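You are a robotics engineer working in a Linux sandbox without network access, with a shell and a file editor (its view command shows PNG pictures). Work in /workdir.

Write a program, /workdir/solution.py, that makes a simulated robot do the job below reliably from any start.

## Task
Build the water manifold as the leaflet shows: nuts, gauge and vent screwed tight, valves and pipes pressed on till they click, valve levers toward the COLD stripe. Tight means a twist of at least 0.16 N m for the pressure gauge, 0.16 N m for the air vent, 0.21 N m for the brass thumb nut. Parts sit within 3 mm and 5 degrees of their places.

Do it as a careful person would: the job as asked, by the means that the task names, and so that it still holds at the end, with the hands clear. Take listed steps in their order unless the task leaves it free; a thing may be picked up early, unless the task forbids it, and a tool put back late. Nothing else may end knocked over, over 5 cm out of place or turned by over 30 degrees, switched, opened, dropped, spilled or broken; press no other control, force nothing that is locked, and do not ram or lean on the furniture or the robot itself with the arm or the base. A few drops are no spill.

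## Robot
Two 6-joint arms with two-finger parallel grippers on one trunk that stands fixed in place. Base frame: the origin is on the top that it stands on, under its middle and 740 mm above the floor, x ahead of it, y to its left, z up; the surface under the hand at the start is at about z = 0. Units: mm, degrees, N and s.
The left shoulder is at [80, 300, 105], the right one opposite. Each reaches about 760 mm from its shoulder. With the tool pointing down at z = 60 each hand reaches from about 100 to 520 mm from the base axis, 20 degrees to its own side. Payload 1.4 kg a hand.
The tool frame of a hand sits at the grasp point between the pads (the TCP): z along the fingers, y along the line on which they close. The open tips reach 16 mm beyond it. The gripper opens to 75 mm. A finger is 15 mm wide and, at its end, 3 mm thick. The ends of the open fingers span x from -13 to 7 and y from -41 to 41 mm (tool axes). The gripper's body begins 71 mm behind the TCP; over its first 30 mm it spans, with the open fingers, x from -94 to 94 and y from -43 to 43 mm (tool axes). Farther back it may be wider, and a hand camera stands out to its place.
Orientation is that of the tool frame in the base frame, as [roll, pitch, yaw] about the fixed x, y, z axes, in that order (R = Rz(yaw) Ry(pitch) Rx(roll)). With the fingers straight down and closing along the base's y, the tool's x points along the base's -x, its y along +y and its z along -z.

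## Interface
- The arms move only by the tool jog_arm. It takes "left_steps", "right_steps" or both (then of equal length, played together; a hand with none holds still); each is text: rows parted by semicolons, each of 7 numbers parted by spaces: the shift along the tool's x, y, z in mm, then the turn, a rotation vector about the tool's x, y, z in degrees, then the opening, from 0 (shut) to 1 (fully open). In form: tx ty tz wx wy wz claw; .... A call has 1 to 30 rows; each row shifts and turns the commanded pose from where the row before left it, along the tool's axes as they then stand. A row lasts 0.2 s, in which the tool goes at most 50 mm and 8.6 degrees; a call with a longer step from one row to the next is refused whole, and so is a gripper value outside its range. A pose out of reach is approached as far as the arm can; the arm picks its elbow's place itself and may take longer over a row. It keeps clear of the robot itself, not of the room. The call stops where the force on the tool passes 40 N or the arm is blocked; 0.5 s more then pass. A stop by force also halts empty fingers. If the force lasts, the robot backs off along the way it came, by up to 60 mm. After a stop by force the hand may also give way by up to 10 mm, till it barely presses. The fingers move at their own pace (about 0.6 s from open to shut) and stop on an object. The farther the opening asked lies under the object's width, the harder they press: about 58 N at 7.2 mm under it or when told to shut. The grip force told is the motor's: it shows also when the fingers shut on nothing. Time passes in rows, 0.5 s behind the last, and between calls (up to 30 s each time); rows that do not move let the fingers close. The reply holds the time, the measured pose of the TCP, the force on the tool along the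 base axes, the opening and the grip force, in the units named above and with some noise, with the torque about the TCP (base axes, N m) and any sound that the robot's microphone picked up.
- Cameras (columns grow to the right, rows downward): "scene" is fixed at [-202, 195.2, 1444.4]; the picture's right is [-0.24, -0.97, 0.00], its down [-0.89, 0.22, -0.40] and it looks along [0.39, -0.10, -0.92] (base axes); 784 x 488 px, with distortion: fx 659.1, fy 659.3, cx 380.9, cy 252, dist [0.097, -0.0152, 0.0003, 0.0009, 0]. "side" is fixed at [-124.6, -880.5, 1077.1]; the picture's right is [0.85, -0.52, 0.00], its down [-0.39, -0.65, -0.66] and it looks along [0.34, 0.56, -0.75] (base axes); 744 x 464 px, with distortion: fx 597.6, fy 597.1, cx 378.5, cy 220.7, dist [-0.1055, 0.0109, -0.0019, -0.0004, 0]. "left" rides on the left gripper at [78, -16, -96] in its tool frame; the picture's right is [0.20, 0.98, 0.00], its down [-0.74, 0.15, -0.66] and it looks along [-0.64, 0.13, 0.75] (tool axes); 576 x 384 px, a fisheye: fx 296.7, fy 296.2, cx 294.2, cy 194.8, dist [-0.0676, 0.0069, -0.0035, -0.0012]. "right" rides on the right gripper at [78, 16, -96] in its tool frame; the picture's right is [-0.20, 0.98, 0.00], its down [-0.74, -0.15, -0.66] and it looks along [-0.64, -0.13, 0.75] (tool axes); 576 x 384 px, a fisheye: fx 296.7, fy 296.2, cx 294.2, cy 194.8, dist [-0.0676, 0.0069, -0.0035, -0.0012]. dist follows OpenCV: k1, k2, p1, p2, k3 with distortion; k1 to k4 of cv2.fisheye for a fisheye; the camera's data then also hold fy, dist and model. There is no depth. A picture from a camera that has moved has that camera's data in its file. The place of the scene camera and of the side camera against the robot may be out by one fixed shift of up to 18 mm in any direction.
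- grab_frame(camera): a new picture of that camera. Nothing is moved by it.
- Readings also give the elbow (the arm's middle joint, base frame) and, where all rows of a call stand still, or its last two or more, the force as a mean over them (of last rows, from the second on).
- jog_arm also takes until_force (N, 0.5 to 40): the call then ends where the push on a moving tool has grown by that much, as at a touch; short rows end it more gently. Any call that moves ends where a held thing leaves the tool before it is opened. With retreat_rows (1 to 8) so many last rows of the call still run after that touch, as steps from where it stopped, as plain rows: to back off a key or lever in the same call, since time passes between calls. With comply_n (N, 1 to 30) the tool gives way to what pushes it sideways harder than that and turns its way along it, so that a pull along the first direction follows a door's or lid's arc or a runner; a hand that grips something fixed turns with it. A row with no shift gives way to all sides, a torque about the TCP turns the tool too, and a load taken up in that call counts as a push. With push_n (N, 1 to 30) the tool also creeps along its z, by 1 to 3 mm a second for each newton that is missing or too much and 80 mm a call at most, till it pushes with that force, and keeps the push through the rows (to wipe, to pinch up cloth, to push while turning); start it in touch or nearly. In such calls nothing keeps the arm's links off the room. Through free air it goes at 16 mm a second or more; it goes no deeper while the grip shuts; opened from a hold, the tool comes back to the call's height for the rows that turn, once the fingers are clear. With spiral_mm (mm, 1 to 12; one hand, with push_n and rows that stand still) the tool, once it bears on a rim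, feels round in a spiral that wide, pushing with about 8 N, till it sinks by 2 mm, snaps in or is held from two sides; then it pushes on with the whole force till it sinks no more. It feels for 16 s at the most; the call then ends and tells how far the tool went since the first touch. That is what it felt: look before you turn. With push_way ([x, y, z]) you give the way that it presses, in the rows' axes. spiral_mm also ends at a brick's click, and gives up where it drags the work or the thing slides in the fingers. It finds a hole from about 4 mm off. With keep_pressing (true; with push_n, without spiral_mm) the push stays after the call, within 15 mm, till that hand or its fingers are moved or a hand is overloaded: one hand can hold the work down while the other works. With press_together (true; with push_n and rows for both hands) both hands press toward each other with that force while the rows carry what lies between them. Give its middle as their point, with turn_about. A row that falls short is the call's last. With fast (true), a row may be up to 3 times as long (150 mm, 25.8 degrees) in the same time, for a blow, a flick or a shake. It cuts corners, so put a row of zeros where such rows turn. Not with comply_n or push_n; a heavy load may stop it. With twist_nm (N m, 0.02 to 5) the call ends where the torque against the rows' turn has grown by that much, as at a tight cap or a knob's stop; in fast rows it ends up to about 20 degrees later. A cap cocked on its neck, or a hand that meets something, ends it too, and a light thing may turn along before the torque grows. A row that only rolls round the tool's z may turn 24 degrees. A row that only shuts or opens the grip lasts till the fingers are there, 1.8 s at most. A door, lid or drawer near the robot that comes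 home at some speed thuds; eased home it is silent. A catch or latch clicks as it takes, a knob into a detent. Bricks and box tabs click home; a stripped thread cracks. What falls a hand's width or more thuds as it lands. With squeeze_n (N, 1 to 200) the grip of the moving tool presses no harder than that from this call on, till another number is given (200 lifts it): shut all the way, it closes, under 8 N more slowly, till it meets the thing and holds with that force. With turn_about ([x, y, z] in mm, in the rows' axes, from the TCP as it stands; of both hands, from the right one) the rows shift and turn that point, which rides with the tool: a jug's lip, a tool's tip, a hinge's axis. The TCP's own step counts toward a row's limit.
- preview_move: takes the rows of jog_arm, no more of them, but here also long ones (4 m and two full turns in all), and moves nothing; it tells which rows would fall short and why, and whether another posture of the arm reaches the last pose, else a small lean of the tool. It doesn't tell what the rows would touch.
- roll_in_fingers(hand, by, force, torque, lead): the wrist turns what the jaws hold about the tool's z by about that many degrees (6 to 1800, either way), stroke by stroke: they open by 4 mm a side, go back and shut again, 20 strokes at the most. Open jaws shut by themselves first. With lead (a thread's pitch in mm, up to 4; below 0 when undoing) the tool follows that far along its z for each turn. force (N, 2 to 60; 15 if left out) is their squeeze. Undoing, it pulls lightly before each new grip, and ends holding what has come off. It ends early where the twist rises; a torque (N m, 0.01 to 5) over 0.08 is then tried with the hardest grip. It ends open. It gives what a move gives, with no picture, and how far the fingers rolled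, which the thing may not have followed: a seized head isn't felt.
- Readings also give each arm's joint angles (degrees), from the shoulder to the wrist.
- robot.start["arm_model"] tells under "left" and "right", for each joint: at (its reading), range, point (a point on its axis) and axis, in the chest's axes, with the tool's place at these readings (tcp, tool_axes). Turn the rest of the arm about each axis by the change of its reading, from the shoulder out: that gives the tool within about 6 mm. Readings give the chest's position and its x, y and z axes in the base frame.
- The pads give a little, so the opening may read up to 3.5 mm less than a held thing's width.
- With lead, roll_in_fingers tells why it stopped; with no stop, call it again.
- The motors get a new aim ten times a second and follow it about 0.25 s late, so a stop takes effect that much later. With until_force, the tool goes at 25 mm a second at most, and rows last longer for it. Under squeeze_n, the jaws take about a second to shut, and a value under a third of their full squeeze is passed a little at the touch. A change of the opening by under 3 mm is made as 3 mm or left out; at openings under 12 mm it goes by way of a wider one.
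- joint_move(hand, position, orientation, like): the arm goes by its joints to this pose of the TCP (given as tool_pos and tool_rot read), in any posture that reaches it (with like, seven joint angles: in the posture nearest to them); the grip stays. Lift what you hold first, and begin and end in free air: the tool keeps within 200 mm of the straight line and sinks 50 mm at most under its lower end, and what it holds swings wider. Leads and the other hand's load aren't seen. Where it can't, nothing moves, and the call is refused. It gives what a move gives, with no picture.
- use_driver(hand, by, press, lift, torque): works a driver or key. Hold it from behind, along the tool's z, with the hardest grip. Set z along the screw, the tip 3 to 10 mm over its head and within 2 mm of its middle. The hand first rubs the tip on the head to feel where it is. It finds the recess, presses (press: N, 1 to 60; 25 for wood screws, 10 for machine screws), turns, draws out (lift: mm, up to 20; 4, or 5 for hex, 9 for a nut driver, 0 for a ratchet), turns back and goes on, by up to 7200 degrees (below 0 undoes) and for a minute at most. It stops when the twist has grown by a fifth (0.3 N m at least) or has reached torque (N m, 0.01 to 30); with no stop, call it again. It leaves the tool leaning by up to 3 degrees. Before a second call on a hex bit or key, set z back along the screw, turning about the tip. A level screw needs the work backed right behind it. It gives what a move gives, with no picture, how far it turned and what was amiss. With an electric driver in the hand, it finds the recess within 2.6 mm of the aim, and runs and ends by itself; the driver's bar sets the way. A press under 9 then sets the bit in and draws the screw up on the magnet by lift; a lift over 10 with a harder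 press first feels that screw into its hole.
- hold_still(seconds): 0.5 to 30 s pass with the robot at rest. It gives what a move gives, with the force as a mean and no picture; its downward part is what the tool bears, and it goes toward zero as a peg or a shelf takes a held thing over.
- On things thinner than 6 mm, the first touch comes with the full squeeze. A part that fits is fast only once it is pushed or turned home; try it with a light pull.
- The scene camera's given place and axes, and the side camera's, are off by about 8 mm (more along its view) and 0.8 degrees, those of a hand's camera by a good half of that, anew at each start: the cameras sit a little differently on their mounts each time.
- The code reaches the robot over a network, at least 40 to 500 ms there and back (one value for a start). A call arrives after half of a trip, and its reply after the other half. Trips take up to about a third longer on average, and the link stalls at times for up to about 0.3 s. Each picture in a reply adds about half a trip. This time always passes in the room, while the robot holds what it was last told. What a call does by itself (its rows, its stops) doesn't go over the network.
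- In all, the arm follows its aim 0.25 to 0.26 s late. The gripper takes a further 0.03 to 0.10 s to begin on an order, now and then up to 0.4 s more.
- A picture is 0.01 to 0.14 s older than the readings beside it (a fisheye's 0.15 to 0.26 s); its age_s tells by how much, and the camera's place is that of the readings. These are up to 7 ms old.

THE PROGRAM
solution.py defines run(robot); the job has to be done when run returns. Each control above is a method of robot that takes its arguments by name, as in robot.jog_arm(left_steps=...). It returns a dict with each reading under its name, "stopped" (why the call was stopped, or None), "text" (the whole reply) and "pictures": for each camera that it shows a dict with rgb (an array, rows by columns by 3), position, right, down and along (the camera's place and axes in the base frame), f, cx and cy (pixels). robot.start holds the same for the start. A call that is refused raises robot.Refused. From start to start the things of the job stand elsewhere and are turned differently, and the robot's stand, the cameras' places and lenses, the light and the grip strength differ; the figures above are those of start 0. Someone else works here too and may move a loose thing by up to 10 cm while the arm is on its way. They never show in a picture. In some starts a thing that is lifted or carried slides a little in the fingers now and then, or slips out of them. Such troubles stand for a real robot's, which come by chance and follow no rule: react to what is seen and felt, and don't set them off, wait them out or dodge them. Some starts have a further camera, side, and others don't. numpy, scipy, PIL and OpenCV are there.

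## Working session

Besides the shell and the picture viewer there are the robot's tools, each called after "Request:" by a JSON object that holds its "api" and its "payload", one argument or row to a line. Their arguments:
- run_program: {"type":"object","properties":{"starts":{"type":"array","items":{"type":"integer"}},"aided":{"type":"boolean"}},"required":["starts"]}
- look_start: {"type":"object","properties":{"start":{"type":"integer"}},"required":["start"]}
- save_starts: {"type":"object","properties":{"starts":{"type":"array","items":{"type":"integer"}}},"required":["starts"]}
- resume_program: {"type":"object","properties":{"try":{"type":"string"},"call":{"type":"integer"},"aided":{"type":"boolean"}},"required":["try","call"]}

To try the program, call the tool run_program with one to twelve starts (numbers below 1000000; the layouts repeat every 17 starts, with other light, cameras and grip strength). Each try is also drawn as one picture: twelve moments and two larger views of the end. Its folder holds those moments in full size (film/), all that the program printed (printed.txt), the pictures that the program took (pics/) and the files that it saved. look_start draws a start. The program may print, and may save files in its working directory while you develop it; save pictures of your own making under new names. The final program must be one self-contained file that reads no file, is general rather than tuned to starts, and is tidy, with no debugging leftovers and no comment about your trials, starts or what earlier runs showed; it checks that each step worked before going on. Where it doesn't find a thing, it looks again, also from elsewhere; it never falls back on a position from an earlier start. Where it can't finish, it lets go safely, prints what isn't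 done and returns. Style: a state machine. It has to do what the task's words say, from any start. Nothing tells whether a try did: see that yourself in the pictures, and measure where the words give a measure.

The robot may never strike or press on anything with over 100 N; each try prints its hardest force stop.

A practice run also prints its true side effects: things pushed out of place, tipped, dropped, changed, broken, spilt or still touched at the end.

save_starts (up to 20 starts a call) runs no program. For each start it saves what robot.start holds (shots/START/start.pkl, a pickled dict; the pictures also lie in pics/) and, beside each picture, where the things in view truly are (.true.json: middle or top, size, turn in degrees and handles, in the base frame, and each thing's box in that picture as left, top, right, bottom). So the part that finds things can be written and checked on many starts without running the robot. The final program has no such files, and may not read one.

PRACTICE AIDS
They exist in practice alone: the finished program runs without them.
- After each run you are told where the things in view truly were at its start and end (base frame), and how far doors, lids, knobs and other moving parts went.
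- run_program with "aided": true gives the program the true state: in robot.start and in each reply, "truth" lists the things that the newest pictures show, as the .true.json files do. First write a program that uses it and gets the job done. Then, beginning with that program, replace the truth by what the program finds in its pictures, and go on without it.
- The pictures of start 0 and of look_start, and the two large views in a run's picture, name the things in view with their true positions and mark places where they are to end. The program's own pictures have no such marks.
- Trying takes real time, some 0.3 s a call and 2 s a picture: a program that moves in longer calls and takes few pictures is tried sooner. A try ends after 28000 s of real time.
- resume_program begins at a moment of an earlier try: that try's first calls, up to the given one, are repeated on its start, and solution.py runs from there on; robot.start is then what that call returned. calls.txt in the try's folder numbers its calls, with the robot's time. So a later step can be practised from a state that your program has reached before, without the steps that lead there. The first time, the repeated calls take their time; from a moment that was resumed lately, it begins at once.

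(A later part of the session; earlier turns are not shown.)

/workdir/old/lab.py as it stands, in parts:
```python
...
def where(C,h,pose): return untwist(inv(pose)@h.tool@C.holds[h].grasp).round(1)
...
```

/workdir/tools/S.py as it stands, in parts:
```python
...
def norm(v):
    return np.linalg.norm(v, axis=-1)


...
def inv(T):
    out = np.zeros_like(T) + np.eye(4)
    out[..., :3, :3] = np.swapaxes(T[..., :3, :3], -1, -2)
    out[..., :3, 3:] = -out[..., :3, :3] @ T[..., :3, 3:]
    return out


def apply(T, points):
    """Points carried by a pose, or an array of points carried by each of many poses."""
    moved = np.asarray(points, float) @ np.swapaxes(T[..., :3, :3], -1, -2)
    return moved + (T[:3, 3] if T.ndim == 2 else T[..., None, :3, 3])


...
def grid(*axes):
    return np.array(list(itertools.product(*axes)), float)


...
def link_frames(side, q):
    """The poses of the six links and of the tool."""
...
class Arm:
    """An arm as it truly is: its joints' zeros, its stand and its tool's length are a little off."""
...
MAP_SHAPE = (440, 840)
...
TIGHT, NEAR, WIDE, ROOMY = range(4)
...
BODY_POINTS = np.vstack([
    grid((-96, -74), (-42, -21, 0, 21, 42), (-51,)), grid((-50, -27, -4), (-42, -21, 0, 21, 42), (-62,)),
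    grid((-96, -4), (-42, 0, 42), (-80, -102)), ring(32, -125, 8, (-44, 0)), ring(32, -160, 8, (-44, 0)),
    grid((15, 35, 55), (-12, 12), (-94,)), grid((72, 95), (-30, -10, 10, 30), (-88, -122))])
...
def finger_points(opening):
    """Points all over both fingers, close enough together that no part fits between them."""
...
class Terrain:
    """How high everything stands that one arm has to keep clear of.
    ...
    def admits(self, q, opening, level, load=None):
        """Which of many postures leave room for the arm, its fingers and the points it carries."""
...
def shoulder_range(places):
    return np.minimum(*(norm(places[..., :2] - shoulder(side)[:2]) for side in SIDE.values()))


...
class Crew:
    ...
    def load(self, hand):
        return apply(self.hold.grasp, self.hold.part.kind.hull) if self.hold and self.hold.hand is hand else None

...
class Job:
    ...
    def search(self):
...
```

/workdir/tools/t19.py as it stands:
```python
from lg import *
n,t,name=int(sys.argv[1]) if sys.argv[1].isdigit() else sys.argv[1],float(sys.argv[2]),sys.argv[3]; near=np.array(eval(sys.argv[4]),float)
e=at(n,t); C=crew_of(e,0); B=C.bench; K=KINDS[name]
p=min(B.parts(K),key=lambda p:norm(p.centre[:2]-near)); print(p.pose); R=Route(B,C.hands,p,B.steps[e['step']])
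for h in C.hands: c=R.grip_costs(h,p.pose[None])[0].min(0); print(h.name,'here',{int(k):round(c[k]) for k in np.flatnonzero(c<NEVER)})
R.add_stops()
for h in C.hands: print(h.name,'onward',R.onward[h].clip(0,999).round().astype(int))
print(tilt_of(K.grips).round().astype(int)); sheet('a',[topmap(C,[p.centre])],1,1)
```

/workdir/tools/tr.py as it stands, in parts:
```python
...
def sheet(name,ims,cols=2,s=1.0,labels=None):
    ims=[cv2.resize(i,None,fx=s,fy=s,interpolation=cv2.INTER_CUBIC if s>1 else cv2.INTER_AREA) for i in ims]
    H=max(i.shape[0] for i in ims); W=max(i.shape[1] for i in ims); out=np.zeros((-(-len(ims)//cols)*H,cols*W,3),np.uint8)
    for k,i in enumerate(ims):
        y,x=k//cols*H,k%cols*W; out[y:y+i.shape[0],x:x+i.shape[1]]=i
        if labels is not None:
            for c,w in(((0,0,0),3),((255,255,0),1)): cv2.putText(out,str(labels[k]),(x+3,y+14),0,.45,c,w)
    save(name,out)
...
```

```bash
cd /workdir/tools; cat > t42.py <<'E'
from lg import *
import re,collections
np.set_printoptions(precision=0,suppress=True,linewidth=200)
ok=[];bad=[];why=collections.Counter()
for n in (56,58,66):
    for Q,t in pickle.load(open(f'/workdir/runs/014_start{n}/previews.pkl','rb')):
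        m=re.search(r'\(row (\d+): (.*?); short by ([\d.]+) mm and ([\d.]+)',t)
        if not m: ok+=list(Q[10:]); why[t[:30]]+=1; continue
        k=int(m.group(1))-1; why[m.group(2)]+=1; ok+=list(Q[10:max(k-1,0)])
        if 'body' in m.group(2) or 'itself' in m.group(2): bad.append((Q[k],Q[k-1],Q[k-2],float(m.group(3))))
ok=np.array(ok); B=np.array([b[0] for b in bad]); print(why,len(ok),len(bad))
T0=Terrain(np.zeros(MAP_SHAPE,np.float32),Arm(1,np.zeros(12)),0.)
for name,X in (('ok',ok),('bad',B),('bad-1',np.array([b[1] for b in bad])),('bad-2',np.array([b[2] for b in bad]))): print(name,'admitted TIGHT',T0.admits(X,75,TIGHT).mean().round(2),'WIDE',T0.admits(X,75,WIDE).mean().round(2))
if __name__=='__main__':
  for q in B[T0.admits(B,75,TIGHT)][:45]:
    F=link_frames(1,q); P=apply(F[-1],BODY_POINTS); d=norm(P[:,:2]-[60,300]); k=d.argmin(); d2=norm(P[:,:2]-[-15,0]); X=apply(inv(F[1]),P); s=norm(X-np.c_[0*X[:,:2],X[:,2].clip(0,264)])
    print(q,'tool',F[-1][:3,3],'near',BODY_POINTS[k],P[k],round(d[k]),'mast',round(d2.min()),'upper',round(s.min()),BODY_POINTS[s.argmin()])
E
python t42.py
```

```text
Counter({"the arm would meet the robot's body": 423, 'every row is in reach': 237}) 9637 423
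ok admitted TIGHT 0.7 WIDE 0.59
bad admitted TIGHT 0.12 WIDE 0.04
bad-1 admitted TIGHT 0.17 WIDE 0.07
bad-2 admitted TIGHT 0.24 WIDE 0.11
[-63. -24. 144.  57. 109. -45.] tool [ 45. 455.  51.] near [  72.  -30. -122.] [ 21. 382. 174.] 91 mast 375 upper 87 [ -4. -42. -80.]
[ -80.  -40.  150.   57.   75. -100.] tool [ 88. 461.  43.] near [ -44.  -32. -160.] [ 71. 389. 195.] 89 mast 398 upper 83 [-50. -42. -62.]
[ 85.  -5. 145.  67. 118. -97.] tool [186. 198.  39.] near [-96. -42. -51.] [ 78. 234.  66.] 68 mast 143 upper 61 [-96. -42. -80.]
[ 49.  -8. 136.  67.  69.  38.] tool [ 76. 153.  58.] near [  95.   30. -122.] [ 47. 203. 204.] 98 mast 148 upper 93 [  95.   30. -122.]
[-60. -22. 139.  66.  87. -72.] tool [101. 438.  52.] near [ -4. -42. -62.] [ 95. 401. 117.] 107 mast 416 upper 88 [ -4. -42. -62.]
[ 29. -28. 144.  73. 115. -72.] tool [196. 349.  82.] near [-50. -42. -62.] [140. 287. 116.] 81 mast 270 upper 62 [-74. -42. -51.]
[ 58.   5. 130.  71.  89.  53.] tool [ 96. 173.  34.] near [ -4.  42. -62.] [121. 189. 103.] 127 mast 113 upper 107 [ -4.  42. -62.]
[-86. -33. 142.  73.  84.  86.] tool [130. 411.  69.] near [-50.  42. -62.] [ 68. 380. 126.] 80 mast 387 upper 64 [-50.  42. -62.]
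[ 93.  -6. 141.  75.  55.  93.] tool [-77. 189.  75.] near [-96.  42. -51.] [ 31. 232.  88.] 74 mast 103 upper 58 [-96.  42. -51.]
[ 63.   0. 144.  69. 127. -59.] tool [219. 277.  64.] near [-96. -42. -51.] [117. 227.  38.] 93 mast 195 upper 86 [-50. -42. -62.]
[ 47. -20. 139.  81. 118. -72.] tool [206. 312. 103.] near [-74. -42. -51.] [126. 255. 114.] 79 mast 236 upper 60 [-96. -42. -51.]
[ 31.  -8. 135.  76.  84.  55.] tool [121. 201.  60.] near [ -4.  42. -62.] [131. 234. 127.] 97 mast 159 upper 80 [ -4.  42. -62.]
[ 15. -21. 140.  78. 107. -76.] tool [174. 362.  79.] near [-74. -42. -51.] [135. 276. 109.] 78 mast 285 upper 59 [-74. -42. -51.]
[  78.  -12.  145.   66.  120. -105.] tool [203. 200.  49.] near [-96. -42. -51.] [ 96. 239.  74.] 71 mast 159 upper 57 [-96. -42. -80.]
[-15. -27. 141.  55.  46. -42.] tool [238. 249.  80.] near [  95.  -30. -122.] [112. 335. 120.] 63 mast 334 upper 45 [ 95. -30. -88.]
[-48. -20. 142.  44.  62. -20.] tool [231. 396.  44.] near [  95.  -30. -122.] [104. 346. 122.] 63 mast 366 upper 47 [  95.  -30. -122.]
[ 69. -48. 158.  51.  53.  55.] tool [-20. 150.  70.] near [ -21.   23. -160.] [ 77. 233. 172.] 69 mast 133 upper 62 [  -4.   42. -102.]
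[ 71. -23. 147.  59.  62.  55.] tool [ -5. 150.  59.] near [  -4.   42. -102.] [ 54. 200. 138.] 100 mast 121 upper 87 [ -4.  42. -80.]
[ 39. -14. 136.  71.  63. -61.] tool [128. 190.  56.] near [ 72. -30. -88.] [144. 284. 124.] 86 mast 169 upper 71 [ 72. -30. -88.]
[ 78.  -5. 127.  44.  77.  -4.] tool [79. 46. 50.] near [  95.  -10. -122.] [ 77. 170. 142.] 131 mast 71 upper 114 [  95.  -10. -122.]
[-55. -11. 141.  81. 124. -65.] tool [  4. 440. 101.] near [-96. -42. -51.] [ 95. 369.  85.] 77 mast 385 upper 61 [-96. -42. -51.]
[ 42. -33. 154.  60. 118. -70.] tool [208. 320.  50.] near [  -4.  -42. -102.] [139. 297. 132.] 79 mast 250 upper 69 [-50. -42. -62.]
[100. -13. 145.  67. 119. -65.] tool [158. 182.  60.] near [-74. -42. -51.] [ 61. 204.  65.] 96 mast 119 upper 80 [-50. -42. -62.]
[  3. -45. 153.  57.  89. -84.] tool [205. 333.  41.] near [ -44.  -32. -160.] [135. 293. 189.] 75 mast 286 upper 70 [  -4.  -42. -102.]
[-23. -32. 144.  68.  88.  98.] tool [203. 309.  53.] near [-74.  42. -51.] [128. 351. 101.] 85 mast 323 upper 66 [-74.  42. -51.]
[ 64. -16. 149.  65. 127. -54.] tool [213. 277.  67.] near [  -4.  -42. -102.] [134. 251. 139.] 89 mast 198 upper 78 [  -4.  -42. -102.]
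[ 74.   1. 137.  58.  68.  33.] tool [ 15. 149.  26.] near [  95.   30. -122.] [ 20. 208. 171.] 100 mast 101 upper 84 [  95.   30. -122.]
[ 54. -20. 143.  73.  65.  64.] tool [ 29. 163.  73.] near [-50.  42. -62.] [ 92. 218. 107.] 88 mast 117 upper 69 [-50.  42. -62.]
[-49. -12. 143.  61. 116. -44.] tool [ 61. 453.  47.] near [  72.  -30. -122.] [ 52. 400. 182.] 100 mast 401 upper 89 [ -4. -42. -80.]
[-38. -13. 136.  73. 115.  60.] tool [125. 398.  54.] near [ 72.  30. -88.] [141. 308. 127.] 81 mast 325 upper 68 [ 72.  30. -88.]
[-60. -20. 135.  76. 107.  89.] tool [120. 416.  64.] near [ -4.  42. -62.] [116. 384. 132.] 101 mast 406 upper 85 [ -4.  42. -62.]
[ 22. -37. 147.  66. 108. -75.] tool [201. 343.  68.] near [  -4.  -42. -102.] [142. 317. 157.] 84 mast 273 upper 67 [-50. -42. -62.]
[ 95. -17. 137.  79. 104. -98.] tool [132. 178.  71.] near [-96. -42. -51.] [ 37. 229. 117.] 75 mast 127 upper 57 [-96. -42. -51.]
[104. -21. 151.  50.  56.  75.] tool [-98. 192.  52.] near [  -4.   42. -102.] [-22. 215. 129.] 118 mast 102 upper 104 [  -4.   42. -102.]
[ 95. -42. 150.  66. 125. -83.] tool [181. 178.  99.] near [ -44.  -32. -160.] [ 54. 229. 198.] 72 mast 154 upper 59 [-96. -42. -80.]
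[ 89. -38. 156.  22.  96.   8.] tool [77. 79. 37.] near [  95.   30. -122.] [ 76. 233.  69.] 69 mast 67 upper 62 [  95.   30. -122.]
[104. -18. 136.  68.  92. -76.] tool [ 72. 146.  58.] near [ -4. -42. -62.] [ 64. 182. 123.] 118 mast 96 upper 100 [ -4. -42. -62.]
[-52. -47. 150.  63.  60.  92.] tool [235. 325. 100.] near [ -44.   32. -160.] [104. 349. 205.] 66 mast 347 upper 58 [-96.  42. -80.]
[ 43. -23. 139.  78.  69.  73.] tool [ 62. 161.  88.] near [-74.  42. -51.] [119. 240. 110.] 84 mast 112 upper 64 [-74.  42. -51.]
[ 97. -54. 159.  40.  77.  47.] tool [-28. 145.  48.] near [ -21.   23. -160.] [ 48. 222. 169.] 79 mast 89 upper 71 [  -4.   42. -102.]
[ 20. -27. 156.  54.  52.  86.] tool [120. 132.  54.] near [-96.  42. -80.] [131. 263.  57.] 80 mast 161 upper 68 [ -96.   42. -102.]
[ 84.   1. 135.  62. 101. -35.] tool [128. 177.  25.] near [ 95. -30. -88.] [135. 239. 142.] 96 mast 100 upper 83 [ 95. -30. -88.]
[-33. -28. 152.  68.  50.  60.] tool [198. 228.  82.] near [  -4.   42. -102.] [134. 286. 150.] 75 mast 265 upper 67 [-50.  42. -62.]
[-32. -23. 146.  67. 120. -87.] tool [ 97. 464.  72.] near [-96. -42. -51.] [122. 350.  75.] 80 mast 368 upper 64 [-96. -42. -80.]
[ 66. -42. 159.  40.  64.  64.] tool [ 23. 116.  47.] near [ -21.   23. -160.] [ 86. 211. 164.] 93 mast 124 upper 81 [  -4.   42. -102.]
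```

```bash
cd /workdir/tools; cat > t43.py <<'E'
from t42 import *
P=np.vstack([grid((-95,-70,-44,-20,0,40,80),(-40,0,40),(-166,-130,-100,-70,-40)),grid((0,),(-40,0,40),(0,14))])
def seg(X,a,b):
    t=(((X-a)*(b-a)).sum(-1)/((b-a)**2).sum(-1)).clip(0,1); return norm(X-a-t[...,None]*(b-a))
def feats(Q):
    F=link_frames(1,Q); X=apply(F[-1],P); sh=F[1][:,None,:3,3]; el=F[2][:,None,:3,3]; o=np.zeros_like(sh)
    return np.concatenate([norm(X[...,:2]-[60,300]),seg(X,sh,el),seg(X,o+[60,300,0],o+[60,300,105]),norm(X[...,:2]-[-15,0]),norm(X[...,:2]-[0,0])],1)
names=[(n,p) for n in ('axis','upper','base','mast','mast0') for p in P]
Fo,Fb=feats(ok),feats(np.array([b[0] for b in bad]))
for pc in (0.3,):
  th=np.percentile(Fo,pc,axis=0); left=np.ones(len(Fb),bool); rej=np.zeros(len(Fo),bool)
  for _ in range(10):
    g=(Fb[left]<th).sum(0); k=g.argmax(); left&=~(Fb[:,k]<th[k]); rej|=Fo[:,k]<th[k]; print(names[k],round(th[k]),g[k],left.sum(),rej.mean().round(3))
adm=T0.admits(ok,75,TIGHT); Bm=np.array([b[1] for b in bad]); ab=T0.admits(Bm,75,TIGHT)
for name,Q in (('ok',ok[adm]),('bad',Bm[ab])):
    F=link_frames(1,Q); X=apply(F[-1],[(-44,0,-80),(0,0,-80),(-20,0,-80),(0,0,0)])
    print(name,len(Q),'own',np.percentile(norm(X[...,:2]-[60,300]),[1,5,50,90,100],axis=0).T.round().tolist(),'mast',np.percentile(norm(X[...,:2]-[0,0]),[1,5,50],axis=0).T.round().tolist())
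E
python t43.py
```

```text
Counter({"the arm would meet the robot's body": 423, 'every row is in reach': 237}) 9637 423
ok admitted TIGHT 0.7 WIDE 0.59
bad admitted TIGHT 0.12 WIDE 0.04
bad-1 admitted TIGHT 0.17 WIDE 0.07
bad-2 admitted TIGHT 0.24 WIDE 0.11
('upper', array([-44.,   0., -40.])) 116 103 320 0.003
('mast0', array([-20.,   0., -70.])) 90 38 282 0.006
('upper', array([  0.,  40., -70.])) 74 33 249 0.009
('upper', array([  80.,  -40., -100.])) 45 29 220 0.012
('upper', array([  80.,    0., -100.])) 49 28 192 0.014
('upper', array([  0., -40., -70.])) 76 22 170 0.017
('upper', array([ -95.,    0., -100.])) 121 19 151 0.02
('mast', array([ -70.,  -40., -100.])) 67 12 139 0.022
('base', array([  80.,  -40., -166.])) 95 11 128 0.024
('axis', array([ 0.,  0., 14.])) 98 8 120 0.025
ok 6760 own [[134.0, 151.0, 219.0, 282.0, 386.0], [124.0, 137.0, 186.0, 249.0, 347.0], [129.0, 143.0, 200.0, 265.0, 365.0], [131.0, 150.0, 198.0, 269.0, 389.0]] mast [[125.0, 153.0, 305.0], [130.0, 156.0, 292.0], [132.0, 157.0, 297.0], [111.0, 139.0, 296.0]]
bad 73 own [[118.0, 125.0, 150.0, 206.0, 278.0], [113.0, 119.0, 148.0, 174.0, 235.0], [119.0, 122.0, 150.0, 188.0, 254.0], [107.0, 116.0, 152.0, 187.0, 256.0]] mast [[107.0, 113.0, 274.0], [125.0, 136.0, 299.0], [117.0, 123.0, 283.0], [113.0, 123.0, 304.0]]
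```

```bash
cd /workdir/tools; cat > t43.py <<'E'
from t42 import *
P=np.vstack([BODY_POINTS,finger_points(75)])
def seg(X,a,b):
    t=(((X-a)*(b-a)).sum(-1)/((b-a)**2).sum(-1)).clip(0,1); return norm(X-a-t[...,None]*(b-a))
def feats(Q):
    F=link_frames(1,Q); X=apply(F[-1],P); sh=F[1][:,None,:3,3]; el=F[2][:,None,:3,3]; o=np.zeros_like(sh)
    return np.stack([seg(X,sh,el),seg(X,o+[60,300,0],o+[60,300,60]),norm(X[...,:2]-[-15,0])],1),X
(Fo,_),(Fb,X)=feats(ok),feats(np.array([b[0] for b in bad])); F2,_=feats(np.array([b[2] for b in bad]))
grp=np.where(np.arange(len(P))>=len(BODY_POINTS),0,np.where(P[:,0]>10,1,np.where(P[:,2]<-120,2,np.where(P[:,0]<-60,3,4))))
for j,on in enumerate(('upper','base','mast')):
    for g,gn in enumerate(('finger','cam','motor','tail','body')):
        d=Fo[:,j][:,grp==g].min(1); print(on,gn,'ok min',np.percentile(d,[0,.3,1,3]).round())
for th in ((60,60,50),(65,65,60),(70,65,60),(75,70,65),(80,75,70)):
    f=lambda F:(F.min(2)<th).any(1); a=T0.admits(ok,75,TIGHT)
    print(th,'bad caught',f(Fb).mean().round(2),'bad-2',f(F2).mean().round(2),'ok rejected',f(Fo).mean().round(2),'old',1-a.mean().round(2))
m=Fb.min(2); k=np.flatnonzero((m>(65,65,60)).all(1))
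for i in k[:25]: print(m[i],P[Fb[i].argmin(1)].tolist(),X[i,Fb[i,2].argmin()],bad[i][0],bad[i][3])
E
python t43.py
```

```text
Counter({"the arm would meet the robot's body": 423, 'every row is in reach': 237}) 9637 423
ok admitted TIGHT 0.7 WIDE 0.59
bad admitted TIGHT 0.12 WIDE 0.04
bad-1 admitted TIGHT 0.17 WIDE 0.07
bad-2 admitted TIGHT 0.24 WIDE 0.11
upper finger ok min [29. 38. 45. 53.]
upper cam ok min [ 2. 17. 27. 37.]
upper motor ok min [ 54.  72.  93. 113.]
upper tail ok min [ 38.  76.  88. 106.]
upper body ok min [46. 63. 73. 81.]
base finger ok min [39. 65. 75. 86.]
base cam ok min [46. 59. 76. 92.]
base motor ok min [ 84. 113. 136. 159.]
base tail ok min [ 58.  99. 116. 135.]
base body ok min [ 66.  92. 105. 118.]
mast finger ok min [ 8. 33. 49. 70.]
mast cam ok min [ 0. 39. 58. 86.]
mast motor ok min [ 23.  65.  80. 105.]
mast tail ok min [ 7. 29. 52. 81.]
mast body ok min [23. 58. 72. 93.]
(60, 60, 50) bad caught 0.92 bad-2 0.81 ok rejected 0.22 old 0.30000000000000004
(65, 65, 60) bad caught 0.96 bad-2 0.88 ok rejected 0.28 old 0.30000000000000004
(70, 65, 60) bad caught 0.97 bad-2 0.9 ok rejected 0.33 old 0.30000000000000004
(75, 70, 65) bad caught 0.98 bad-2 0.93 ok rejected 0.4 old 0.30000000000000004
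(80, 75, 70) bad caught 0.99 bad-2 0.96 ok rejected 0.46 old 0.30000000000000004
[ 71.  90. 113.] [[7.5, 82.5, -62.0], [5.8, 40.3, 16.0], [95.0, -30.0, -122.0]] [ 32. 102. 160.] [ 58.   5. 130.  71.  89.  53.] 11.0
[ 83. 106.  72.] [[-96.0, 42.0, -51.0], [-96.0, 42.0, -51.0], [95.0, 30.0, -122.0]] [ 38.  50. 136.] [ 60.   2. 135.  72.  84. 109.] 9.0
[ 88.  97. 398.] [[-31.25, -62.75, -62.0], [-96.0, -42.0, -51.0], [-96.0, -42.0, -51.0]] [124. 372.  26.] [-35.   4. 145.  61. 128. -72.] 7.0
[ 67.  90. 195.] [[-11.875, -72.625, -62.0], [-31.25, -62.75, -62.0], [-76.0, 3.91886975727153e-15, -160.0]] [123. 138. 116.] [ 63.   0. 144.  69. 127. -59.] 1.0
[67. 77. 93.] [[-96.0, 42.0, -51.0], [-96.0, 42.0, -51.0], [7.5, -82.5, -62.0]] [-24.  92.  33.] [ 97.  -3. 142.  68.  75. 101.] 5.0
[ 67. 101. 169.] [[7.5, -82.5, -62.0], [10.3, -38.3, -8.4], [-96.0, -42.0, -51.0]] [107. 117. 144.] [ 39. -14. 136.  71.  63. -61.] 6.0
[ 90. 133.  62.] [[7.5, 82.5, -62.0], [5.6, 41.3, 12.5], [-31.25, -62.75, -62.0]] [ -9.  62. 127.] [105. -11. 125.  72. 107.  67.] 10.0
[81. 95. 78.] [[7.5, 82.5, -62.0], [7.5, 82.5, -62.0], [-11.875, -72.625, -62.0]] [ 8. 74. 85.] [ 74.   1. 137.  58.  68.  33.] 17.0
[ 99. 114.  69.] [[7.5, -82.5, -62.0], [7.5, -82.5, -62.0], [-76.0, 3.91886975727153e-15, -160.0]] [ 14.  62. 144.] [ 98.  -0. 136.  54. 119. -38.] 5.0
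[ 90. 105. 102.] [[-11.875, 72.625, -62.0], [-11.875, 72.625, -62.0], [-96.0, -42.0, -102.0]] [ 8. 99. 92.] [104. -21. 151.  50.  56.  75.] 6.0
[71. 83. 89.] [[-4.0, 42.0, -102.0], [7.5, 82.5, -62.0], [-96.0, -42.0, -51.0]] [ 17.  83. 136.] [ 97. -54. 159.  40.  77.  47.] 6.0
[ 68.  80. 161.] [[-96.0, 42.0, -102.0], [-96.0, 42.0, -80.0], [95.0, 30.0, -88.0]] [ 86. 125. 182.] [ 20. -27. 156.  54.  52.  86.] 8.0
[ 77.  99. 100.] [[7.5, -82.5, -62.0], [7.5, -82.5, -62.0], [-96.0, -42.0, -102.0]] [29. 89. 87.] [ 84.   1. 135.  62. 101. -35.] 8.0
[ 90. 123.  60.] [[7.5, -82.5, -62.0], [7.5, -82.5, -62.0], [-31.25, 62.75, -62.0]] [ 11.  54. 103.] [103. -10. 131.  67.  84. -84.] 7.0
[81. 85. 79.] [[-4.0, 42.0, -102.0], [7.5, 82.5, -62.0], [5.8, -40.3, 16.0]] [11. 75. 57.] [ 66. -42. 159.  40.  64.  64.] 7.0
[ 66.  94. 216.] [[-96.0, -42.0, -80.0], [-96.0, -42.0, -51.0], [-96.0, 42.0, -102.0]] [136. 154. 152.] [  48.  -40.  146.   63.  106. -102.] 4.0
[ 80. 106.  68.] [[7.5, 82.5, -62.0], [5.8, 40.3, 16.0], [95.0, -30.0, -122.0]] [ 14.  61. 164.] [ 65.   2. 126.  78.  90.  73.] 8.0
[70. 97. 82.] [[-96.0, 42.0, -102.0], [-96.0, 42.0, -80.0], [5.8, -40.3, 16.0]] [-21.  81.  85.] [ 70. -42. 156.  52.  53.  91.] 8.0
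```

```bash
cd /workdir; grep -v "^\[[0-9]*\] Setback" runs/013_start61/say.txt | cut -c1-250 | awk -F'[][]' '$2>150' | head -60; cd tools; python t19.py 013_start61 300 "red bar" 463,449
```

```text
[155] SEARCH left lacking ['nut', 'gauge', 'blue valve', 'red pipe', 'blue pipe'] -> CHOOSE
[161] SEARCH left lacking ['nut', 'gauge', 'blue valve'] -> CHOOSE
[166] SEARCH left lacking ['gauge', 'blue valve'] -> CHOOSE
[171] SEARCH left lacking ['clamp', 'gauge', 'blue bar', 'blue valve'] -> CHOOSE
[181] SEARCH right lacking ['clamp', 'gauge', 'blue bar', 'blue valve'] -> CHOOSE
[189] SEARCH right lacking ['clamp', 'gauge', 'blue bar', 'blue valve'] -> CHOOSE
[193] SEARCH right lacking ['clamp', 'gauge', 'blue bar', 'blue valve'] -> CHOOSE
[200] SEARCH right lacking ['clamp', 'blue bar', 'blue valve'] -> CHOOSE
[204] SEARCH right lacking ['clamp', 'blue bar', 'blue valve'] -> CHOOSE
[215] SEARCH left lacking ['clamp', 'blue bar', 'blue valve'] -> CHOOSE
[222] SEARCH left lacking ['blue valve'] -> CHOOSE
[226] SEARCH left lacking ['blue valve'] -> CHOOSE
[226] SEARCH left lacking ['blue valve'] -> INSPECT
[226]    stock vent [474, 60, 15] 0.70, nut [478, 367, 7] 0.66, red valve [484, 195, 11] 0.59, red bar [464, 451, 27] 0.52, red valve [298, -83, 11] 0.63, red valve [537, -180, 11] 0.57, blue valve [302, -314, 11] 0.63, blue valve [217, -255, 11] 0.6
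[226] INSPECT 1:blue bar ([348.8, 516.6, 27.4], 0.47)
[230] PICK 1:blue bar ([348.3, 517.1, 27.5], 0.62)
[230]    route left grip 59 tilt 0 finish 10 onward 10
[243]    #34 took q0.62 [348.6, 516.6, 28.0] width 25.7 F [-0.6, 0.3, -6.8]
[243] CARRY 1:blue bar 
[243]    #35 feel 0.52 [0.7, 0.1, -1.4] [0.5, 0.0, 0.2]
[243] ENTER 1:blue bar 
[250]    #36 feel 0.52 [-0.1, 0.1, 0.3] [0.0, -0.2, 0.0]
[250]    #36 seat [('assembly', 0.88, 430)] [0.1, 0.5, 0.6, -0.0, 0.2, -0.0]
[257]    peck [0.1, -1.1, 10.8] tilt 1 F [0.3, 1.3, -2.9]
[258]    laid True [-0.1, -0.3, 1.0]
[263] CHECK 1:blue bar 
[263]    #37 seat [('assembly', 0.77, 519)] [0.2, 0.4, 0.4, -0.2, 0.0, -0.1]
[263]    placed? fit 0.61 n331 share 0.57 vis 0.59 [-0.9, -0.2, 0.4, -0.3, 0.2, 0.1] turned 0 fast True
[263]    truth blue banded manifold bar [7.2, -37.0, 41.0] 0 0 [14.0, 68.0] plate [278.0, 193.0] 111.0
[263] INSPECT 0:red bar ([464.7, 451.1, 27.9], 0.4)
[267] PICK 0:red bar ([464.3, 450.2, 28.2], 0.57)
[267]   ## Setback there is no way to grip the red bar 
[267] RECOVER 0:red bar 
[267] INSPECT 0:red bar ([464.3, 450.2, 28.2], 0.57)
[270] PICK 0:red bar ([464.4, 450.4, 28.0], 0.55)
[270]   ## Setback there is no way to grip the red bar 
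[270] RECOVER 0:red bar 
[270] INSPECT 0:red bar ([464.4, 450.4, 28.0], 0.55)
[274] PICK 0:red bar ([464.0, 450.7, 28.2], 0.58)
[274]   ## Setback there is no way to grip the red bar 
[274] RECOVER 0:red bar 
[274] INSPECT 0:red bar ([464.0, 450.7, 28.2], 0.58)
[278] PICK 0:red bar ([464.2, 450.5, 29.1], 0.49)
[278]   ## Setback there is no way to grip the red bar 
[278] RECOVER 0:red bar 
[278] INSPECT 0:red bar ([464.2, 450.5, 29.1], 0.49)
[282] PICK 0:red bar ([464.1, 450.3, 28.5], 0.62)
[282]   ## Setback there is no way to grip the red bar 
[282] RECOVER 0:red bar 
[282] INSPECT 0:red bar ([464.1, 450.3, 28.5], 0.62)
[285] PICK 0:red bar ([464.3, 450.8, 28.3], 0.62)
[285]   ## Setback there is no way to grip the red bar 
[285] RECOVER 0:red bar 
[285] INSPECT 0:red bar ([464.3, 450.8, 28.3], 0.62)
[289] PICK 0:red bar ([464.6, 450.3, 28.1], 0.56)
[289]   ## Setback the red bar gets no nearer to its seat 
[289] RECOVER 0:red bar 
[289] INSPECT 0:red bar ([464.6, 450.3, 28.1], 0.56)
[292] PICK 0:red bar ([464.3, 450.2, 28.1], 0.59)
[292]   ## Setback there is no way to grip the red bar 
[[  1.    -0.01  -0.   454.96]
 [  0.01   1.    -0.   450.51]
 [  0.     0.     1.     1.09]
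 [  0.     0.     0.     1.  ]]
left here {3: 2, 4: 1, 5: 2, 6: 3, 17: 2, 18: 3, 19: 3, 20: 4, 31: 7, 32: 3, 33: 3, 34: 4, 44: 8, 45: 5, 46: 6, 47: 7, 48: 8, 60: 7, 61: 7, 62: 8}
right here {}
left onward [999 999 999 999 999 999 999 999 999   1   0   1   2 999 999 999 999 999 999 999 999 999 999 999   2   2   3   4 999 999 999 999 999 999 999   7   4   3   2   2   3   4 999 999 999 999 999
 999 999 999 999   6   5   6   7   8 999 999  11 999 999 999 999   9   7   6   5   6   7   8 999 999 999 999  86  87 999 999 999 999 999 999]
right onward [ 25  24  22  21  22   3  23  27  25  23  22  23  24  25  26  25  23  23  23   4   4  30  27  25  24  25  25  26  26  25  24  23  23  24   5  27  26  25  24  25  25  26  30  28  27  26   8
   7   8  31  31  29  27  28  29  30  30  29  28  26  27  28   9  30  29  28  27  28  29  30 999  92  93 999  92  92 999  91  91 999  91  92]
[30 20 10  0 10 20 30 30 20 10  0 10 20 30 30 20 10  0 10 20 30 30 20 10  0 10 20 30 30 20 10  0 10 20 30 30 20 10  0 10 20 30 30 20 10  0 10 20 30 30 20 10  0 10 20 30 30 20 10  0 10 20 30
 30 20 10  0 10 20 30 90 90 90 90 90 90 90 90 90 90 90 90]
```

View /workdir/v/a.png

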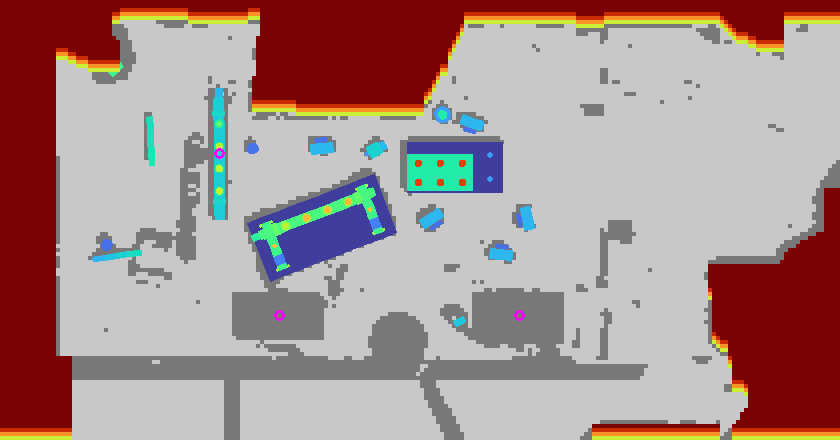

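```bash
cd /workdir; for n in 1 2 5 12 3 16 8; do echo "== $n"; cat off/$n.out | tail -3 | cut -c1-250; grep "##" off/$n/say.txt | cut -d' ' -f4- | sort | uniq -c | sort -rn | head -4; done
```

```text
== 1
Not done: the blue pipe of panel 8 is not fitted.
Not done: the blue pipe of panel 8 is not fitted.
RESULT 1 robot 927s calls 299 real 85s bad ['vent:loose', 'red valve:loose', 'red valve:loose', 'red valve:loose', 'blue valve:loose', 'blue valve:loose', 'blue valve:loose', 'red pipe:loose', 'red pipe:loose', 'red pipe:loose', 'blue pipe:loose', 'b
     15 ## Setback there is no way to grip the vent 
      2 ## Setback the vent gets no nearer to its seat 
== 2
Not done: the blue pipe of panel 8 is not fitted.
Not done: the blue pipe of panel 8 is not fitted.
RESULT 2 robot 963s calls 277 real 131s bad ['vent:loose', 'red valve:loose', 'red valve:loose', 'red valve:loose', 'blue valve:loose', 'blue valve:loose', 'blue valve:loose', 'red pipe:loose', 'red pipe:loose', 'red pipe:loose', 'blue pipe:loose', '
     15 ## Setback there is no way to grip the vent 
      2 ## Setback the vent gets no nearer to its seat 
== 5
Not done: the blue pipe of panel 8 is not fitted.
Not done: the blue pipe of panel 8 is not fitted.
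RESULT 5 robot 958s calls 290 real 103s bad ['nut:0.2', 'vent:loose', 'red valve:loose', 'red valve:loose', 'red valve:loose', 'blue valve:loose', 'blue valve:loose', 'blue valve:loose', 'red pipe:loose', 'red pipe:loose', 'red pipe:loose', 'blue pip
     15 ## Setback there is no way to grip the vent 
      2 ## Setback the vent gets no nearer to its seat 
== 12
Not done: the blue pipe of panel 8 is not fitted.
Not done: the blue pipe of panel 8 is not fitted.
RESULT 12 robot 805s calls 219 real 97s bad ['nut:loose', 'gauge:loose', 'vent:loose', 'red valve:loose', 'red valve:loose', 'red valve:loose', 'blue valve:loose', 'blue valve:loose', 'blue valve:loose', 'red pipe:loose', 'red pipe:loose', 'red pipe:
== 3
Not done: the blue pipe of panel 8 is not fitted.
Not done: the blue pipe of panel 8 is not fitted.
RESULT 3 robot 1305s calls 433 real 203s bad ['red valve:loose', 'red valve:loose', 'blue valve:loose', 'blue valve:loose', 'blue valve:loose', 'red pipe:loose', 'red pipe:loose', 'red pipe:loose', 'blue pipe:loose', 'blue pipe:loose', 'blue pipe:loo
     17 ## Setback there is no way to grip the red valve 
== 16
Not done: the blue pipe of panel 8 is not fitted.
Not done: the blue pipe of panel 8 is not fitted.
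RESULT 16 robot 1636s calls 546 real 133s bad ['blue valve:loose', 'red pipe:loose', 'red pipe:loose', 'red pipe:loose', 'blue pipe:loose', 'blue pipe:loose', 'blue pipe:loose'] setbacks 17 hits 0 stops 12 torques [np.float64(0.38), np.float64(0.39),
     15 ## Setback there is no way to grip the blue valve 
      2 ## Setback the blue valve gets no nearer to its seat 
== 8
Not done: the blue pipe of panel 8 is not fitted.
Not done: the blue pipe of panel 8 is not fitted.
RESULT 8 robot 78s calls 32 real 15s bad ['red bar:loose', 'blue bar:loose', 'clamp:loose', 'clamp:loose', 'nut:loose', 'nut:loose', 'gauge:loose', 'vent:loose', 'red valve:loose', 'red valve:loose', 'red valve:loose', 'blue valve:loose', 'blue valve
     17 ## Setback the left arm has no free way 
```

```bash
cd /workdir; for n in 1 2 5 6 7 13 3 16 12; do echo "== $n"; grep -B4 -m1 "## Setback there is no way\|## Setback" off/$n/say.txt | cut -c1-170; done; echo; head -30 off/8/say.txt | cut -c1-220; grep "##" off/12/say.txt | cut -d' ' -f4- | sort | uniq -c
```

```text
== 1
[831]    placed? fit 0.89 n138 share 0.92 vis 1.00 [0.0, 0.0, -0.0, 0.0, -0.0, 0.7] turned 1438 fast True
[831] PICK 6:vent ([484.9, -204.0, 22.2], 0.67)
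[831] INSPECT 6:vent ([484.9, -204.0, 22.2], 0.67)
[840] PICK 6:vent ([485.7, -204.3, 22.3], 0.96)
[840]   ## Setback there is no way to grip the vent 
== 2
[831]    placed? fit 0.84 n135 share 0.90 vis 1.00 [0.0, -0.0, 0.1, -0.1, 0.0, 0.1] turned 1438 fast True
[831] PICK 6:vent ([512.0, -205.6, 15.4], 0.71)
[831] INSPECT 6:vent ([512.0, -205.6, 15.4], 0.71)
[836] PICK 6:vent ([510.9, -205.3, 16.4], 0.95)
[836]   ## Setback there is no way to grip the vent 
== 5
[815]    placed? fit 0.83 n123 share 0.89 vis 1.00 [-0.1, -0.0, -0.1, -0.1, 0.0, 3.0] turned 1397 fast True
[815] PICK 6:vent ([513.5, -288.8, 14.8], 0.95)
[815] INSPECT 6:vent ([513.5, -288.8, 14.8], 0.95)
[824] PICK 6:vent ([514.1, -288.9, 14.8], 0.98)
[824]   ## Setback there is no way to grip the vent 
== 6
[201] PICK 3:clamp ([466.2, 472.1, 14.0], 0.91)
[201]    route left grip 53 tilt 37 finish 999 onward 83
[206] PICK 3:clamp ([447.3, 476.8, 20.1], 0.87)
[206]    route left grip 5 tilt 34 finish 2 onward 2
[221]   ## Setback the fingers did not get hold of the clamp 
== 7
[843]    placed? fit 0.90 n116 share 0.91 vis 1.00 [0.1, 0.0, 0.1, 0.1, -0.0, -1.1] turned 1436 fast True
[843] PICK 6:vent ([469.5, -630.4, 15.0], 0.74)
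[843] INSPECT 6:vent ([469.5, -630.4, 15.0], 0.74)
[849] PICK 6:vent ([470.2, -630.1, 14.8], 0.96)
[849]   ## Setback there is no way to grip the vent 
== 13
[779]    placed? fit 0.86 n131 share 0.90 vis 1.00 [-0.0, -0.0, 0.0, -0.0, 0.0, 1.4] turned 1436 fast True
[779] PICK 6:vent ([570.0, -257.7, 15.0], 0.6)
[779] INSPECT 6:vent ([570.0, -257.7, 15.0], 0.6)
[792] PICK 6:vent ([569.9, -257.2, 15.2], 0.97)
[792]   ## Setback there is no way to grip the vent 
== 3
[1221]    placed? fit 0.94 n106 share 0.91 vis 1.00 [-0.2, -0.1, 0.0, -0.0, 0.1, 0.3] turned 0 fast True
[1221] PICK 9:red valve ([414.7, -812.1, 10.8], 0.94)
[1221] INSPECT 9:red valve ([414.7, -812.1, 10.8], 0.94)
[1227] PICK 9:red valve ([416.4, -813.8, 10.8], 0.94)
[1227]   ## Setback there is no way to grip the red valve 
== 16
[1492]    placed? fit 0.95 n108 share 0.91 vis 1.00 [0.0, 0.0, -0.1, -0.0, -0.0, 0.1] turned 0 fast True
[1492] PICK 13:blue valve ([503.6, -167.2, 11.0], 0.84)
[1492] INSPECT 13:blue valve ([503.6, -167.2, 11.0], 0.84)
[1502] PICK 13:blue valve ([503.4, -166.8, 10.9], 0.89)
[1502]   ## Setback there is no way to grip the blue valve 
== 12

[0] RISE  
[8] CALIBRATE  
[20]   ## Setback the left arm has no free way 
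[20] RECOVER  
[20] CALIBRATE  
[24]   ## Setback the left arm has no free way 
[24] RECOVER  
[24] CALIBRATE  
[28]   ## Setback the left arm has no free way 
[28] RECOVER  
[28] CALIBRATE  
[30]   ## Setback the left arm has no free way 
[30] RECOVER  
[30] CALIBRATE  
[32]   ## Setback the left arm has no free way 
[32] RECOVER  
[32] CALIBRATE  
[32]   ## Setback the left arm has no free way 
[32] RECOVER  
[32] CALIBRATE  
[32]   ## Setback the left arm has no free way 
[32] RECOVER  
[32] CALIBRATE  
[32]   ## Setback the left arm has no free way 
[32] RECOVER  
[32] CALIBRATE  
[32]   ## Setback the left arm has no free way 
[32] RECOVER  
[32] CALIBRATE  
[32]   ## Setback the left arm has no free way 
```

```bash
cd /workdir/tools; python t19.py 1 841 vent 485,-204; python t19.py 5 825 vent 514,-289; python t19.py 7 850 vent 470,-630; python t19.py 13 793 vent 570,-257;  python t19.py 3 1228 "red valve" 416,-813; python t19.py 16 1503 "blue valve" 503,-167; grep -v "^\[[0-9]*\]    \(stroke\|wring\)" ../off/12/say.txt | tail -n 60 | head -30 | cut -c1-150
```

```text
[[   0.02    0.88   -0.47  497.72]
 [  -0.     -0.47   -0.88 -179.96]
 [  -1.      0.02   -0.01   22.43]
 [   0.      0.      0.      1.  ]]
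left here {}
right here {}
left onward [ 43  44  44  21  21  20  20  19  16  12   8   5   1   4   7  10  14  17  20  20  21  21  22  22  41  42  41  42  43 999  42  41  42  44  45]
right onward [ 43  44  44  21  21  20  20  20  18  14  11   7   4   7   8  11  14  17  20  20  21  21  22  22  41  42  41  43  44 999  42  41  42  43  45]
[ 60  55  50  45  40  35  30  25  20  15  10   5   0   5  10  15  20  25  30  35  40  45  50  55  60  75  90 105 120 135  75  90 105 120 135]
[[  -0.     -0.79   -0.61  530.19]
 [   0.     -0.61    0.79 -310.25]
 [  -1.     -0.      0.     14.81]
 [   0.      0.      0.      1.  ]]
left here {}
right here {}
left onward [ 55  55  56  33  32  32  31  31  31  30  30  29  29  29  13  12  14  17  21  24  27  31  33  33  41  54  52  54  55 999  54  53  54  55  56]
right onward [ 55  55  56  33  32  32  31  31  31  30  30  29  29  29  30  30  31  18  21  24  28  31  33  33  41  54  52  54  55 999  54  52  54  55  56]
[ 60  55  50  45  40  35  30  25  20  15  10   5   0   5  10  15  20  25  30  35  40  45  50  55  60  75  90 105 120 135  75  90 105 120 135]
[[  -0.     -0.75    0.66  451.56]
 [  -0.      0.66    0.75 -650.9 ]
 [  -1.      0.     -0.     15.02]
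 [   0.      0.      0.      1.  ]]
left here {}
right here {}
left onward [ 43  43  43  20  20  20  19  19  18  18  18  17  17  17  18  18  18  19  19  20  20  20  21  21  41  41  40  42  43 999  41  40  41  43  44]
right onward [ 42  39  35  20  20  20  19  18  14  11   7   4   0   4   7  10  14  17  19  20  20  20  21  21  42  41  40  41  43 999  41  40  42  43  44]
[ 60  55  50  45  40  35  30  25  20  15  10   5   0   5  10  15  20  25  30  35  40  45  50  55  60  75  90 105 120 135  75  90 105 120 135]
[[  -0.     -0.26   -0.96  596.28]
 [   0.     -0.96    0.26 -264.85]
 [  -1.     -0.      0.     15.  ]
 [   0.      0.      0.      1.  ]]
left here {}
right here {}
left onward [ 43  44  44  22  22  22  21  20  17  13  10   6   4   6   8  11  14  17  20  20  21  21  21  22  41  42  41  42  43 999  42  41  42  43  45]
right onward [ 43  44  38  21  21  20  20  19  16  12   8   5   1   4   7  10  14  17  20  20  21  21  21  22  41  42  41  42  43 999  42  41  42  44  45]
[ 60  55  50  45  40  35  30  25  20  15  10   5   0   5  10  15  20  25  30  35  40  45  50  55  60  75  90 105 120 135  75  90 105 120 135]
[[   0.14    0.52   -0.84  442.92]
 [  -0.22   -0.81   -0.54 -803.31]
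 [  -0.97    0.26   -0.     12.34]
 [   0.      0.      0.      1.  ]]
left here {}
right here {}
left onward [ 20  19  18  17  19  19  20  21  20  19  18  19  19  20  20  19  19  19  20  19  20  21  20  19  18  19  20  21  21  21  20  19  19  20  21  21  21  22  22 999 999 999 999 999  21  21  21
  22  22  23  46  45  44  21  21  22  22 999 999 999 999  44  21  21  22  22  22  23 999 999 999  46  45  46  47  48 999 999 999 999 999  48  46  45  46  21  21  22  22 999 999 999 999  44
  21  21  21  22  22  23 999 999 999  21  22  22  22 999 999 999 999 999  21  21  21  22  22  23  46  45  44  46  45  46  47  48 999 999 999 999 999  48  46  45  46]
right onward [ 20  14   2   1   1  12  19  20  13   2   1   2  14  20  20  19   4   1   2  12  20  20  20  19  18  19  20  20  20  20   6   2   2  13  20  20  21  21  22 999 999 999 999 999  20  21  21
  22  22  23  46  45  44  20  21  21  22 999 999 999 999  44  20  21  21  22  22  23 999 999 999  46  45  46  47  48 999 999 999 999 999  47  46  45  46  20  21  21  22 999 999 999 999  44
  20  21  21  22  22  23 999 999 999  20  21  21  22 999 999 999 999 999  20  21  21  22  22  23  46  45  44  46  45  46  47  48 999 999 999 999 999  47  46  45  46]
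[30 20 10  0 10 20 30 30 20 10  0 10 20 30 30 20 10  0 10 20 30 30 20 10  0 10 20 30 30 20 10  0 10 20 30 30 35 40 45 50 55 60 75 90 30 35 40 45 50 55 60 75 90 30 35 40 45 50 55 60 75 90 30
 35 40 45 50 55 60 75 90 90 90 90 90 90 90 90 90 90 90 90 90 90 90 30 35 40 45 50 55 60 75 90 30 35 40 45 50 55 60 75 90 30 35 40 45 50 55 60 75 90 30 35 40 45 50 55 60 75 90 90 90 90 90 90
 90 90 90 90 90 90 90 90 90]
[[  -0.11   -0.41   -0.91  526.56]
 [  -0.23   -0.87    0.42 -184.14]
 [  -0.97    0.26    0.     12.46]
 [   0.      0.      0.      1.  ]]
left here {}
right here {}
left onward [ 20  19  19   2   1  12  20  21  20  19   2   2  12  21  21  18   4   2   2  13  21  21  20  20   2   2  13  21  21  20  20  19  19  20  21  21  22  22  23 999 999 999 999 999  21  21  22
  22  23  23  47  45  44  21  22  22  23 999 999 999 999  44  21  22  22  22  23  23 999 999 999  47  45  46  48  49 999 999 999 999 999  49  47  45  46  21  22  22  23 999 999 999 999  44
  21  21  22  22  23  23 999 999 999  21  22  22  23 999 999 999 999 999  21  22  22  22  23  23  47  45  44  47  45  46  48  49 999 999 999 999 999  49  47  45  46]
right onward [ 20  19   5   1   1  12  20  21  15   3   2   2  13  21  21  20  19   2   2  12  21  21  20  19  19  19  20  21  21  20  19   3   2  13  21  21  22  22  22 999 999 999 999 999  21  21  22
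  22  23  23  47  45  44  21  22  22  22 999 999 999 999  44  21  22  22  22  23  23  96 999 999  47  45  46  48  49 999 999 999 999 999  48  47  45  46  21  22  22  22 999 999 999 999  44
  21  21  22  22  23  23 999 999 999  21  22  22  22 999 999 999 999 999  21  22  22  22  23  23  47  45  44  47  45  46  48  49 999 999 999 999 999  48  47  45  46]
[30 20 10  0 10 20 30 30 20 10  0 10 20 30 30 20 10  0 10 20 30 30 20 10  0 10 20 30 30 20 10  0 10 20 30 30 35 40 45 50 55 60 75 90 30 35 40 45 50 55 60 75 90 30 35 40 45 50 55 60 75 90 30
 35 40 45 50 55 60 75 90 90 90 90 90 90 90 90 90 90 90 90 90 90 90 30 35 40 45 50 55 60 75 90 30 35 40 45 50 55 60 75 90 30 35 40 45 50 55 60 75 90 30 35 40 45 50 55 60 75 90 90 90 90 90 90
 90 90 90 90 90 90 90 90 90]
[512] SEARCH left lacking ['nut'] -> CHOOSE
[521] SEARCH right lacking ['nut'] -> CHOOSE
[524] SEARCH right lacking ['nut'] -> CHOOSE
[528] SEARCH right lacking ['nut'] -> CHOOSE
[538] SEARCH left lacking ['nut'] -> CHOOSE
[542] SEARCH left lacking ['nut'] -> CHOOSE
[551] SEARCH right lacking ['nut'] -> CHOOSE
[555] SEARCH right lacking ['nut'] -> CHOOSE
[558] SEARCH right lacking ['nut'] -> CHOOSE
[562] SEARCH right lacking ['nut'] -> CHOOSE
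[566] SEARCH right lacking ['nut'] -> CHOOSE
[570] SEARCH right lacking ['nut'] -> CHOOSE
[574] SEARCH right lacking ['nut'] -> CHOOSE
[582] SEARCH left lacking ['nut'] -> CHOOSE
[586] SEARCH left lacking ['nut'] -> CHOOSE
[590] SEARCH left lacking ['nut'] -> CHOOSE
[598] SEARCH right lacking ['nut'] -> CHOOSE
[598] SEARCH right lacking ['nut'] -> CHOOSE
[601] SEARCH right lacking ['nut'] -> CHOOSE
[610] SEARCH right lacking ['nut'] -> CHOOSE
[617] SEARCH right lacking ['nut'] -> CHOOSE
[623] SEARCH right lacking ['nut'] -> CHOOSE
[628] SEARCH right lacking ['nut'] -> CHOOSE
[636] SEARCH left lacking ['nut'] -> CHOOSE
[641] SEARCH left lacking ['nut'] -> CHOOSE
[645] SEARCH left lacking ['nut'] -> CHOOSE
[653] SEARCH right lacking ['nut'] -> CHOOSE
[657] SEARCH right lacking ['nut'] -> CHOOSE
[662] SEARCH right lacking ['nut'] -> CHOOSE
[666] SEARCH right lacking ['nut'] -> CHOOSE
```

```bash
cd /workdir/tools; python - <<'E'
from lg import *
from PIL import Image
ims=[np.array(Image.open(f'/workdir/shots/{n}/pics/000_scene.png').convert('RGB'))[:400,60:700] for n in (12,3,16,8)]
sheet('a',ims,2,1)
for n in range(17):
    T=json.load(open(f'/workdir/shots/{n}/pics/000_scene.true.json'))['things']
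    print(n,[(t['name'].split()[-1],t['centre'][:2],int(shoulder_range(np.array(t['centre'])))) for t in T if shoulder_range(np.array(t['centre']))>560 or shoulder_range(np.array(t['centre']))<165])
E
```

```text
0 [('nut', [609.0, 419.0], 561)]
1 [('nut', [653.0, 512.0], 629), ('gauge', [191.0, -301.0], 131)]
2 [('bar', [173.0, 212.0], 143), ('valve', [152.0, -291.0], 92)]
3 [('valve', [415.0, -813.0], 623), ('valve', [560.0, -777.0], 691), ('valve', [601.0, -537.0], 590)]
4 [('gauge', [164.0, -387.0], 135), ('valve', [143.0, -199.0], 130), ('valve', [170.0, -275.0], 112)]
5 [('nut', [209.0, 298.0], 149), ('valve', [629.0, -230.0], 573)]
6 [('nut', [626.0, 410.0], 576)]
7 [('bar', [214.0, 274.0], 156), ('valve', [656.0, -555.0], 648)]
8 [('nut', [119.0, 397.0], 113), ('valve', [207.0, -333.0], 150), ('valve', [632.0, -347.0], 573)]
9 [('gauge', [634.0, -102.0], 607), ('vent', [105.0, -173.0], 134), ('valve', [166.0, -186.0], 155), ('valve', [192.0, -285.0], 132)]
10 [('valve', [55.0, -144.0], 156), ('valve', [217.0, -254.0], 163)]
11 [('bar', [580.0, 515.0], 562), ('nut', [616.0, 480.0], 584)]
12 [('valve', [157.0, -315.0], 98)]
13 [('gauge', [193.0, -268.0], 136), ('valve', [592.0, -510.0], 571)]
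14 [('nut', [678.0, 146.0], 636), ('valve', [210.0, -314.0], 150), ('valve', [626.0, -496.0], 598), ('valve', [135.0, -361.0], 96)]
15 [('valve', [214.0, -282.0], 155)]
16 [('valve', [167.0, -400.0], 146)]
```

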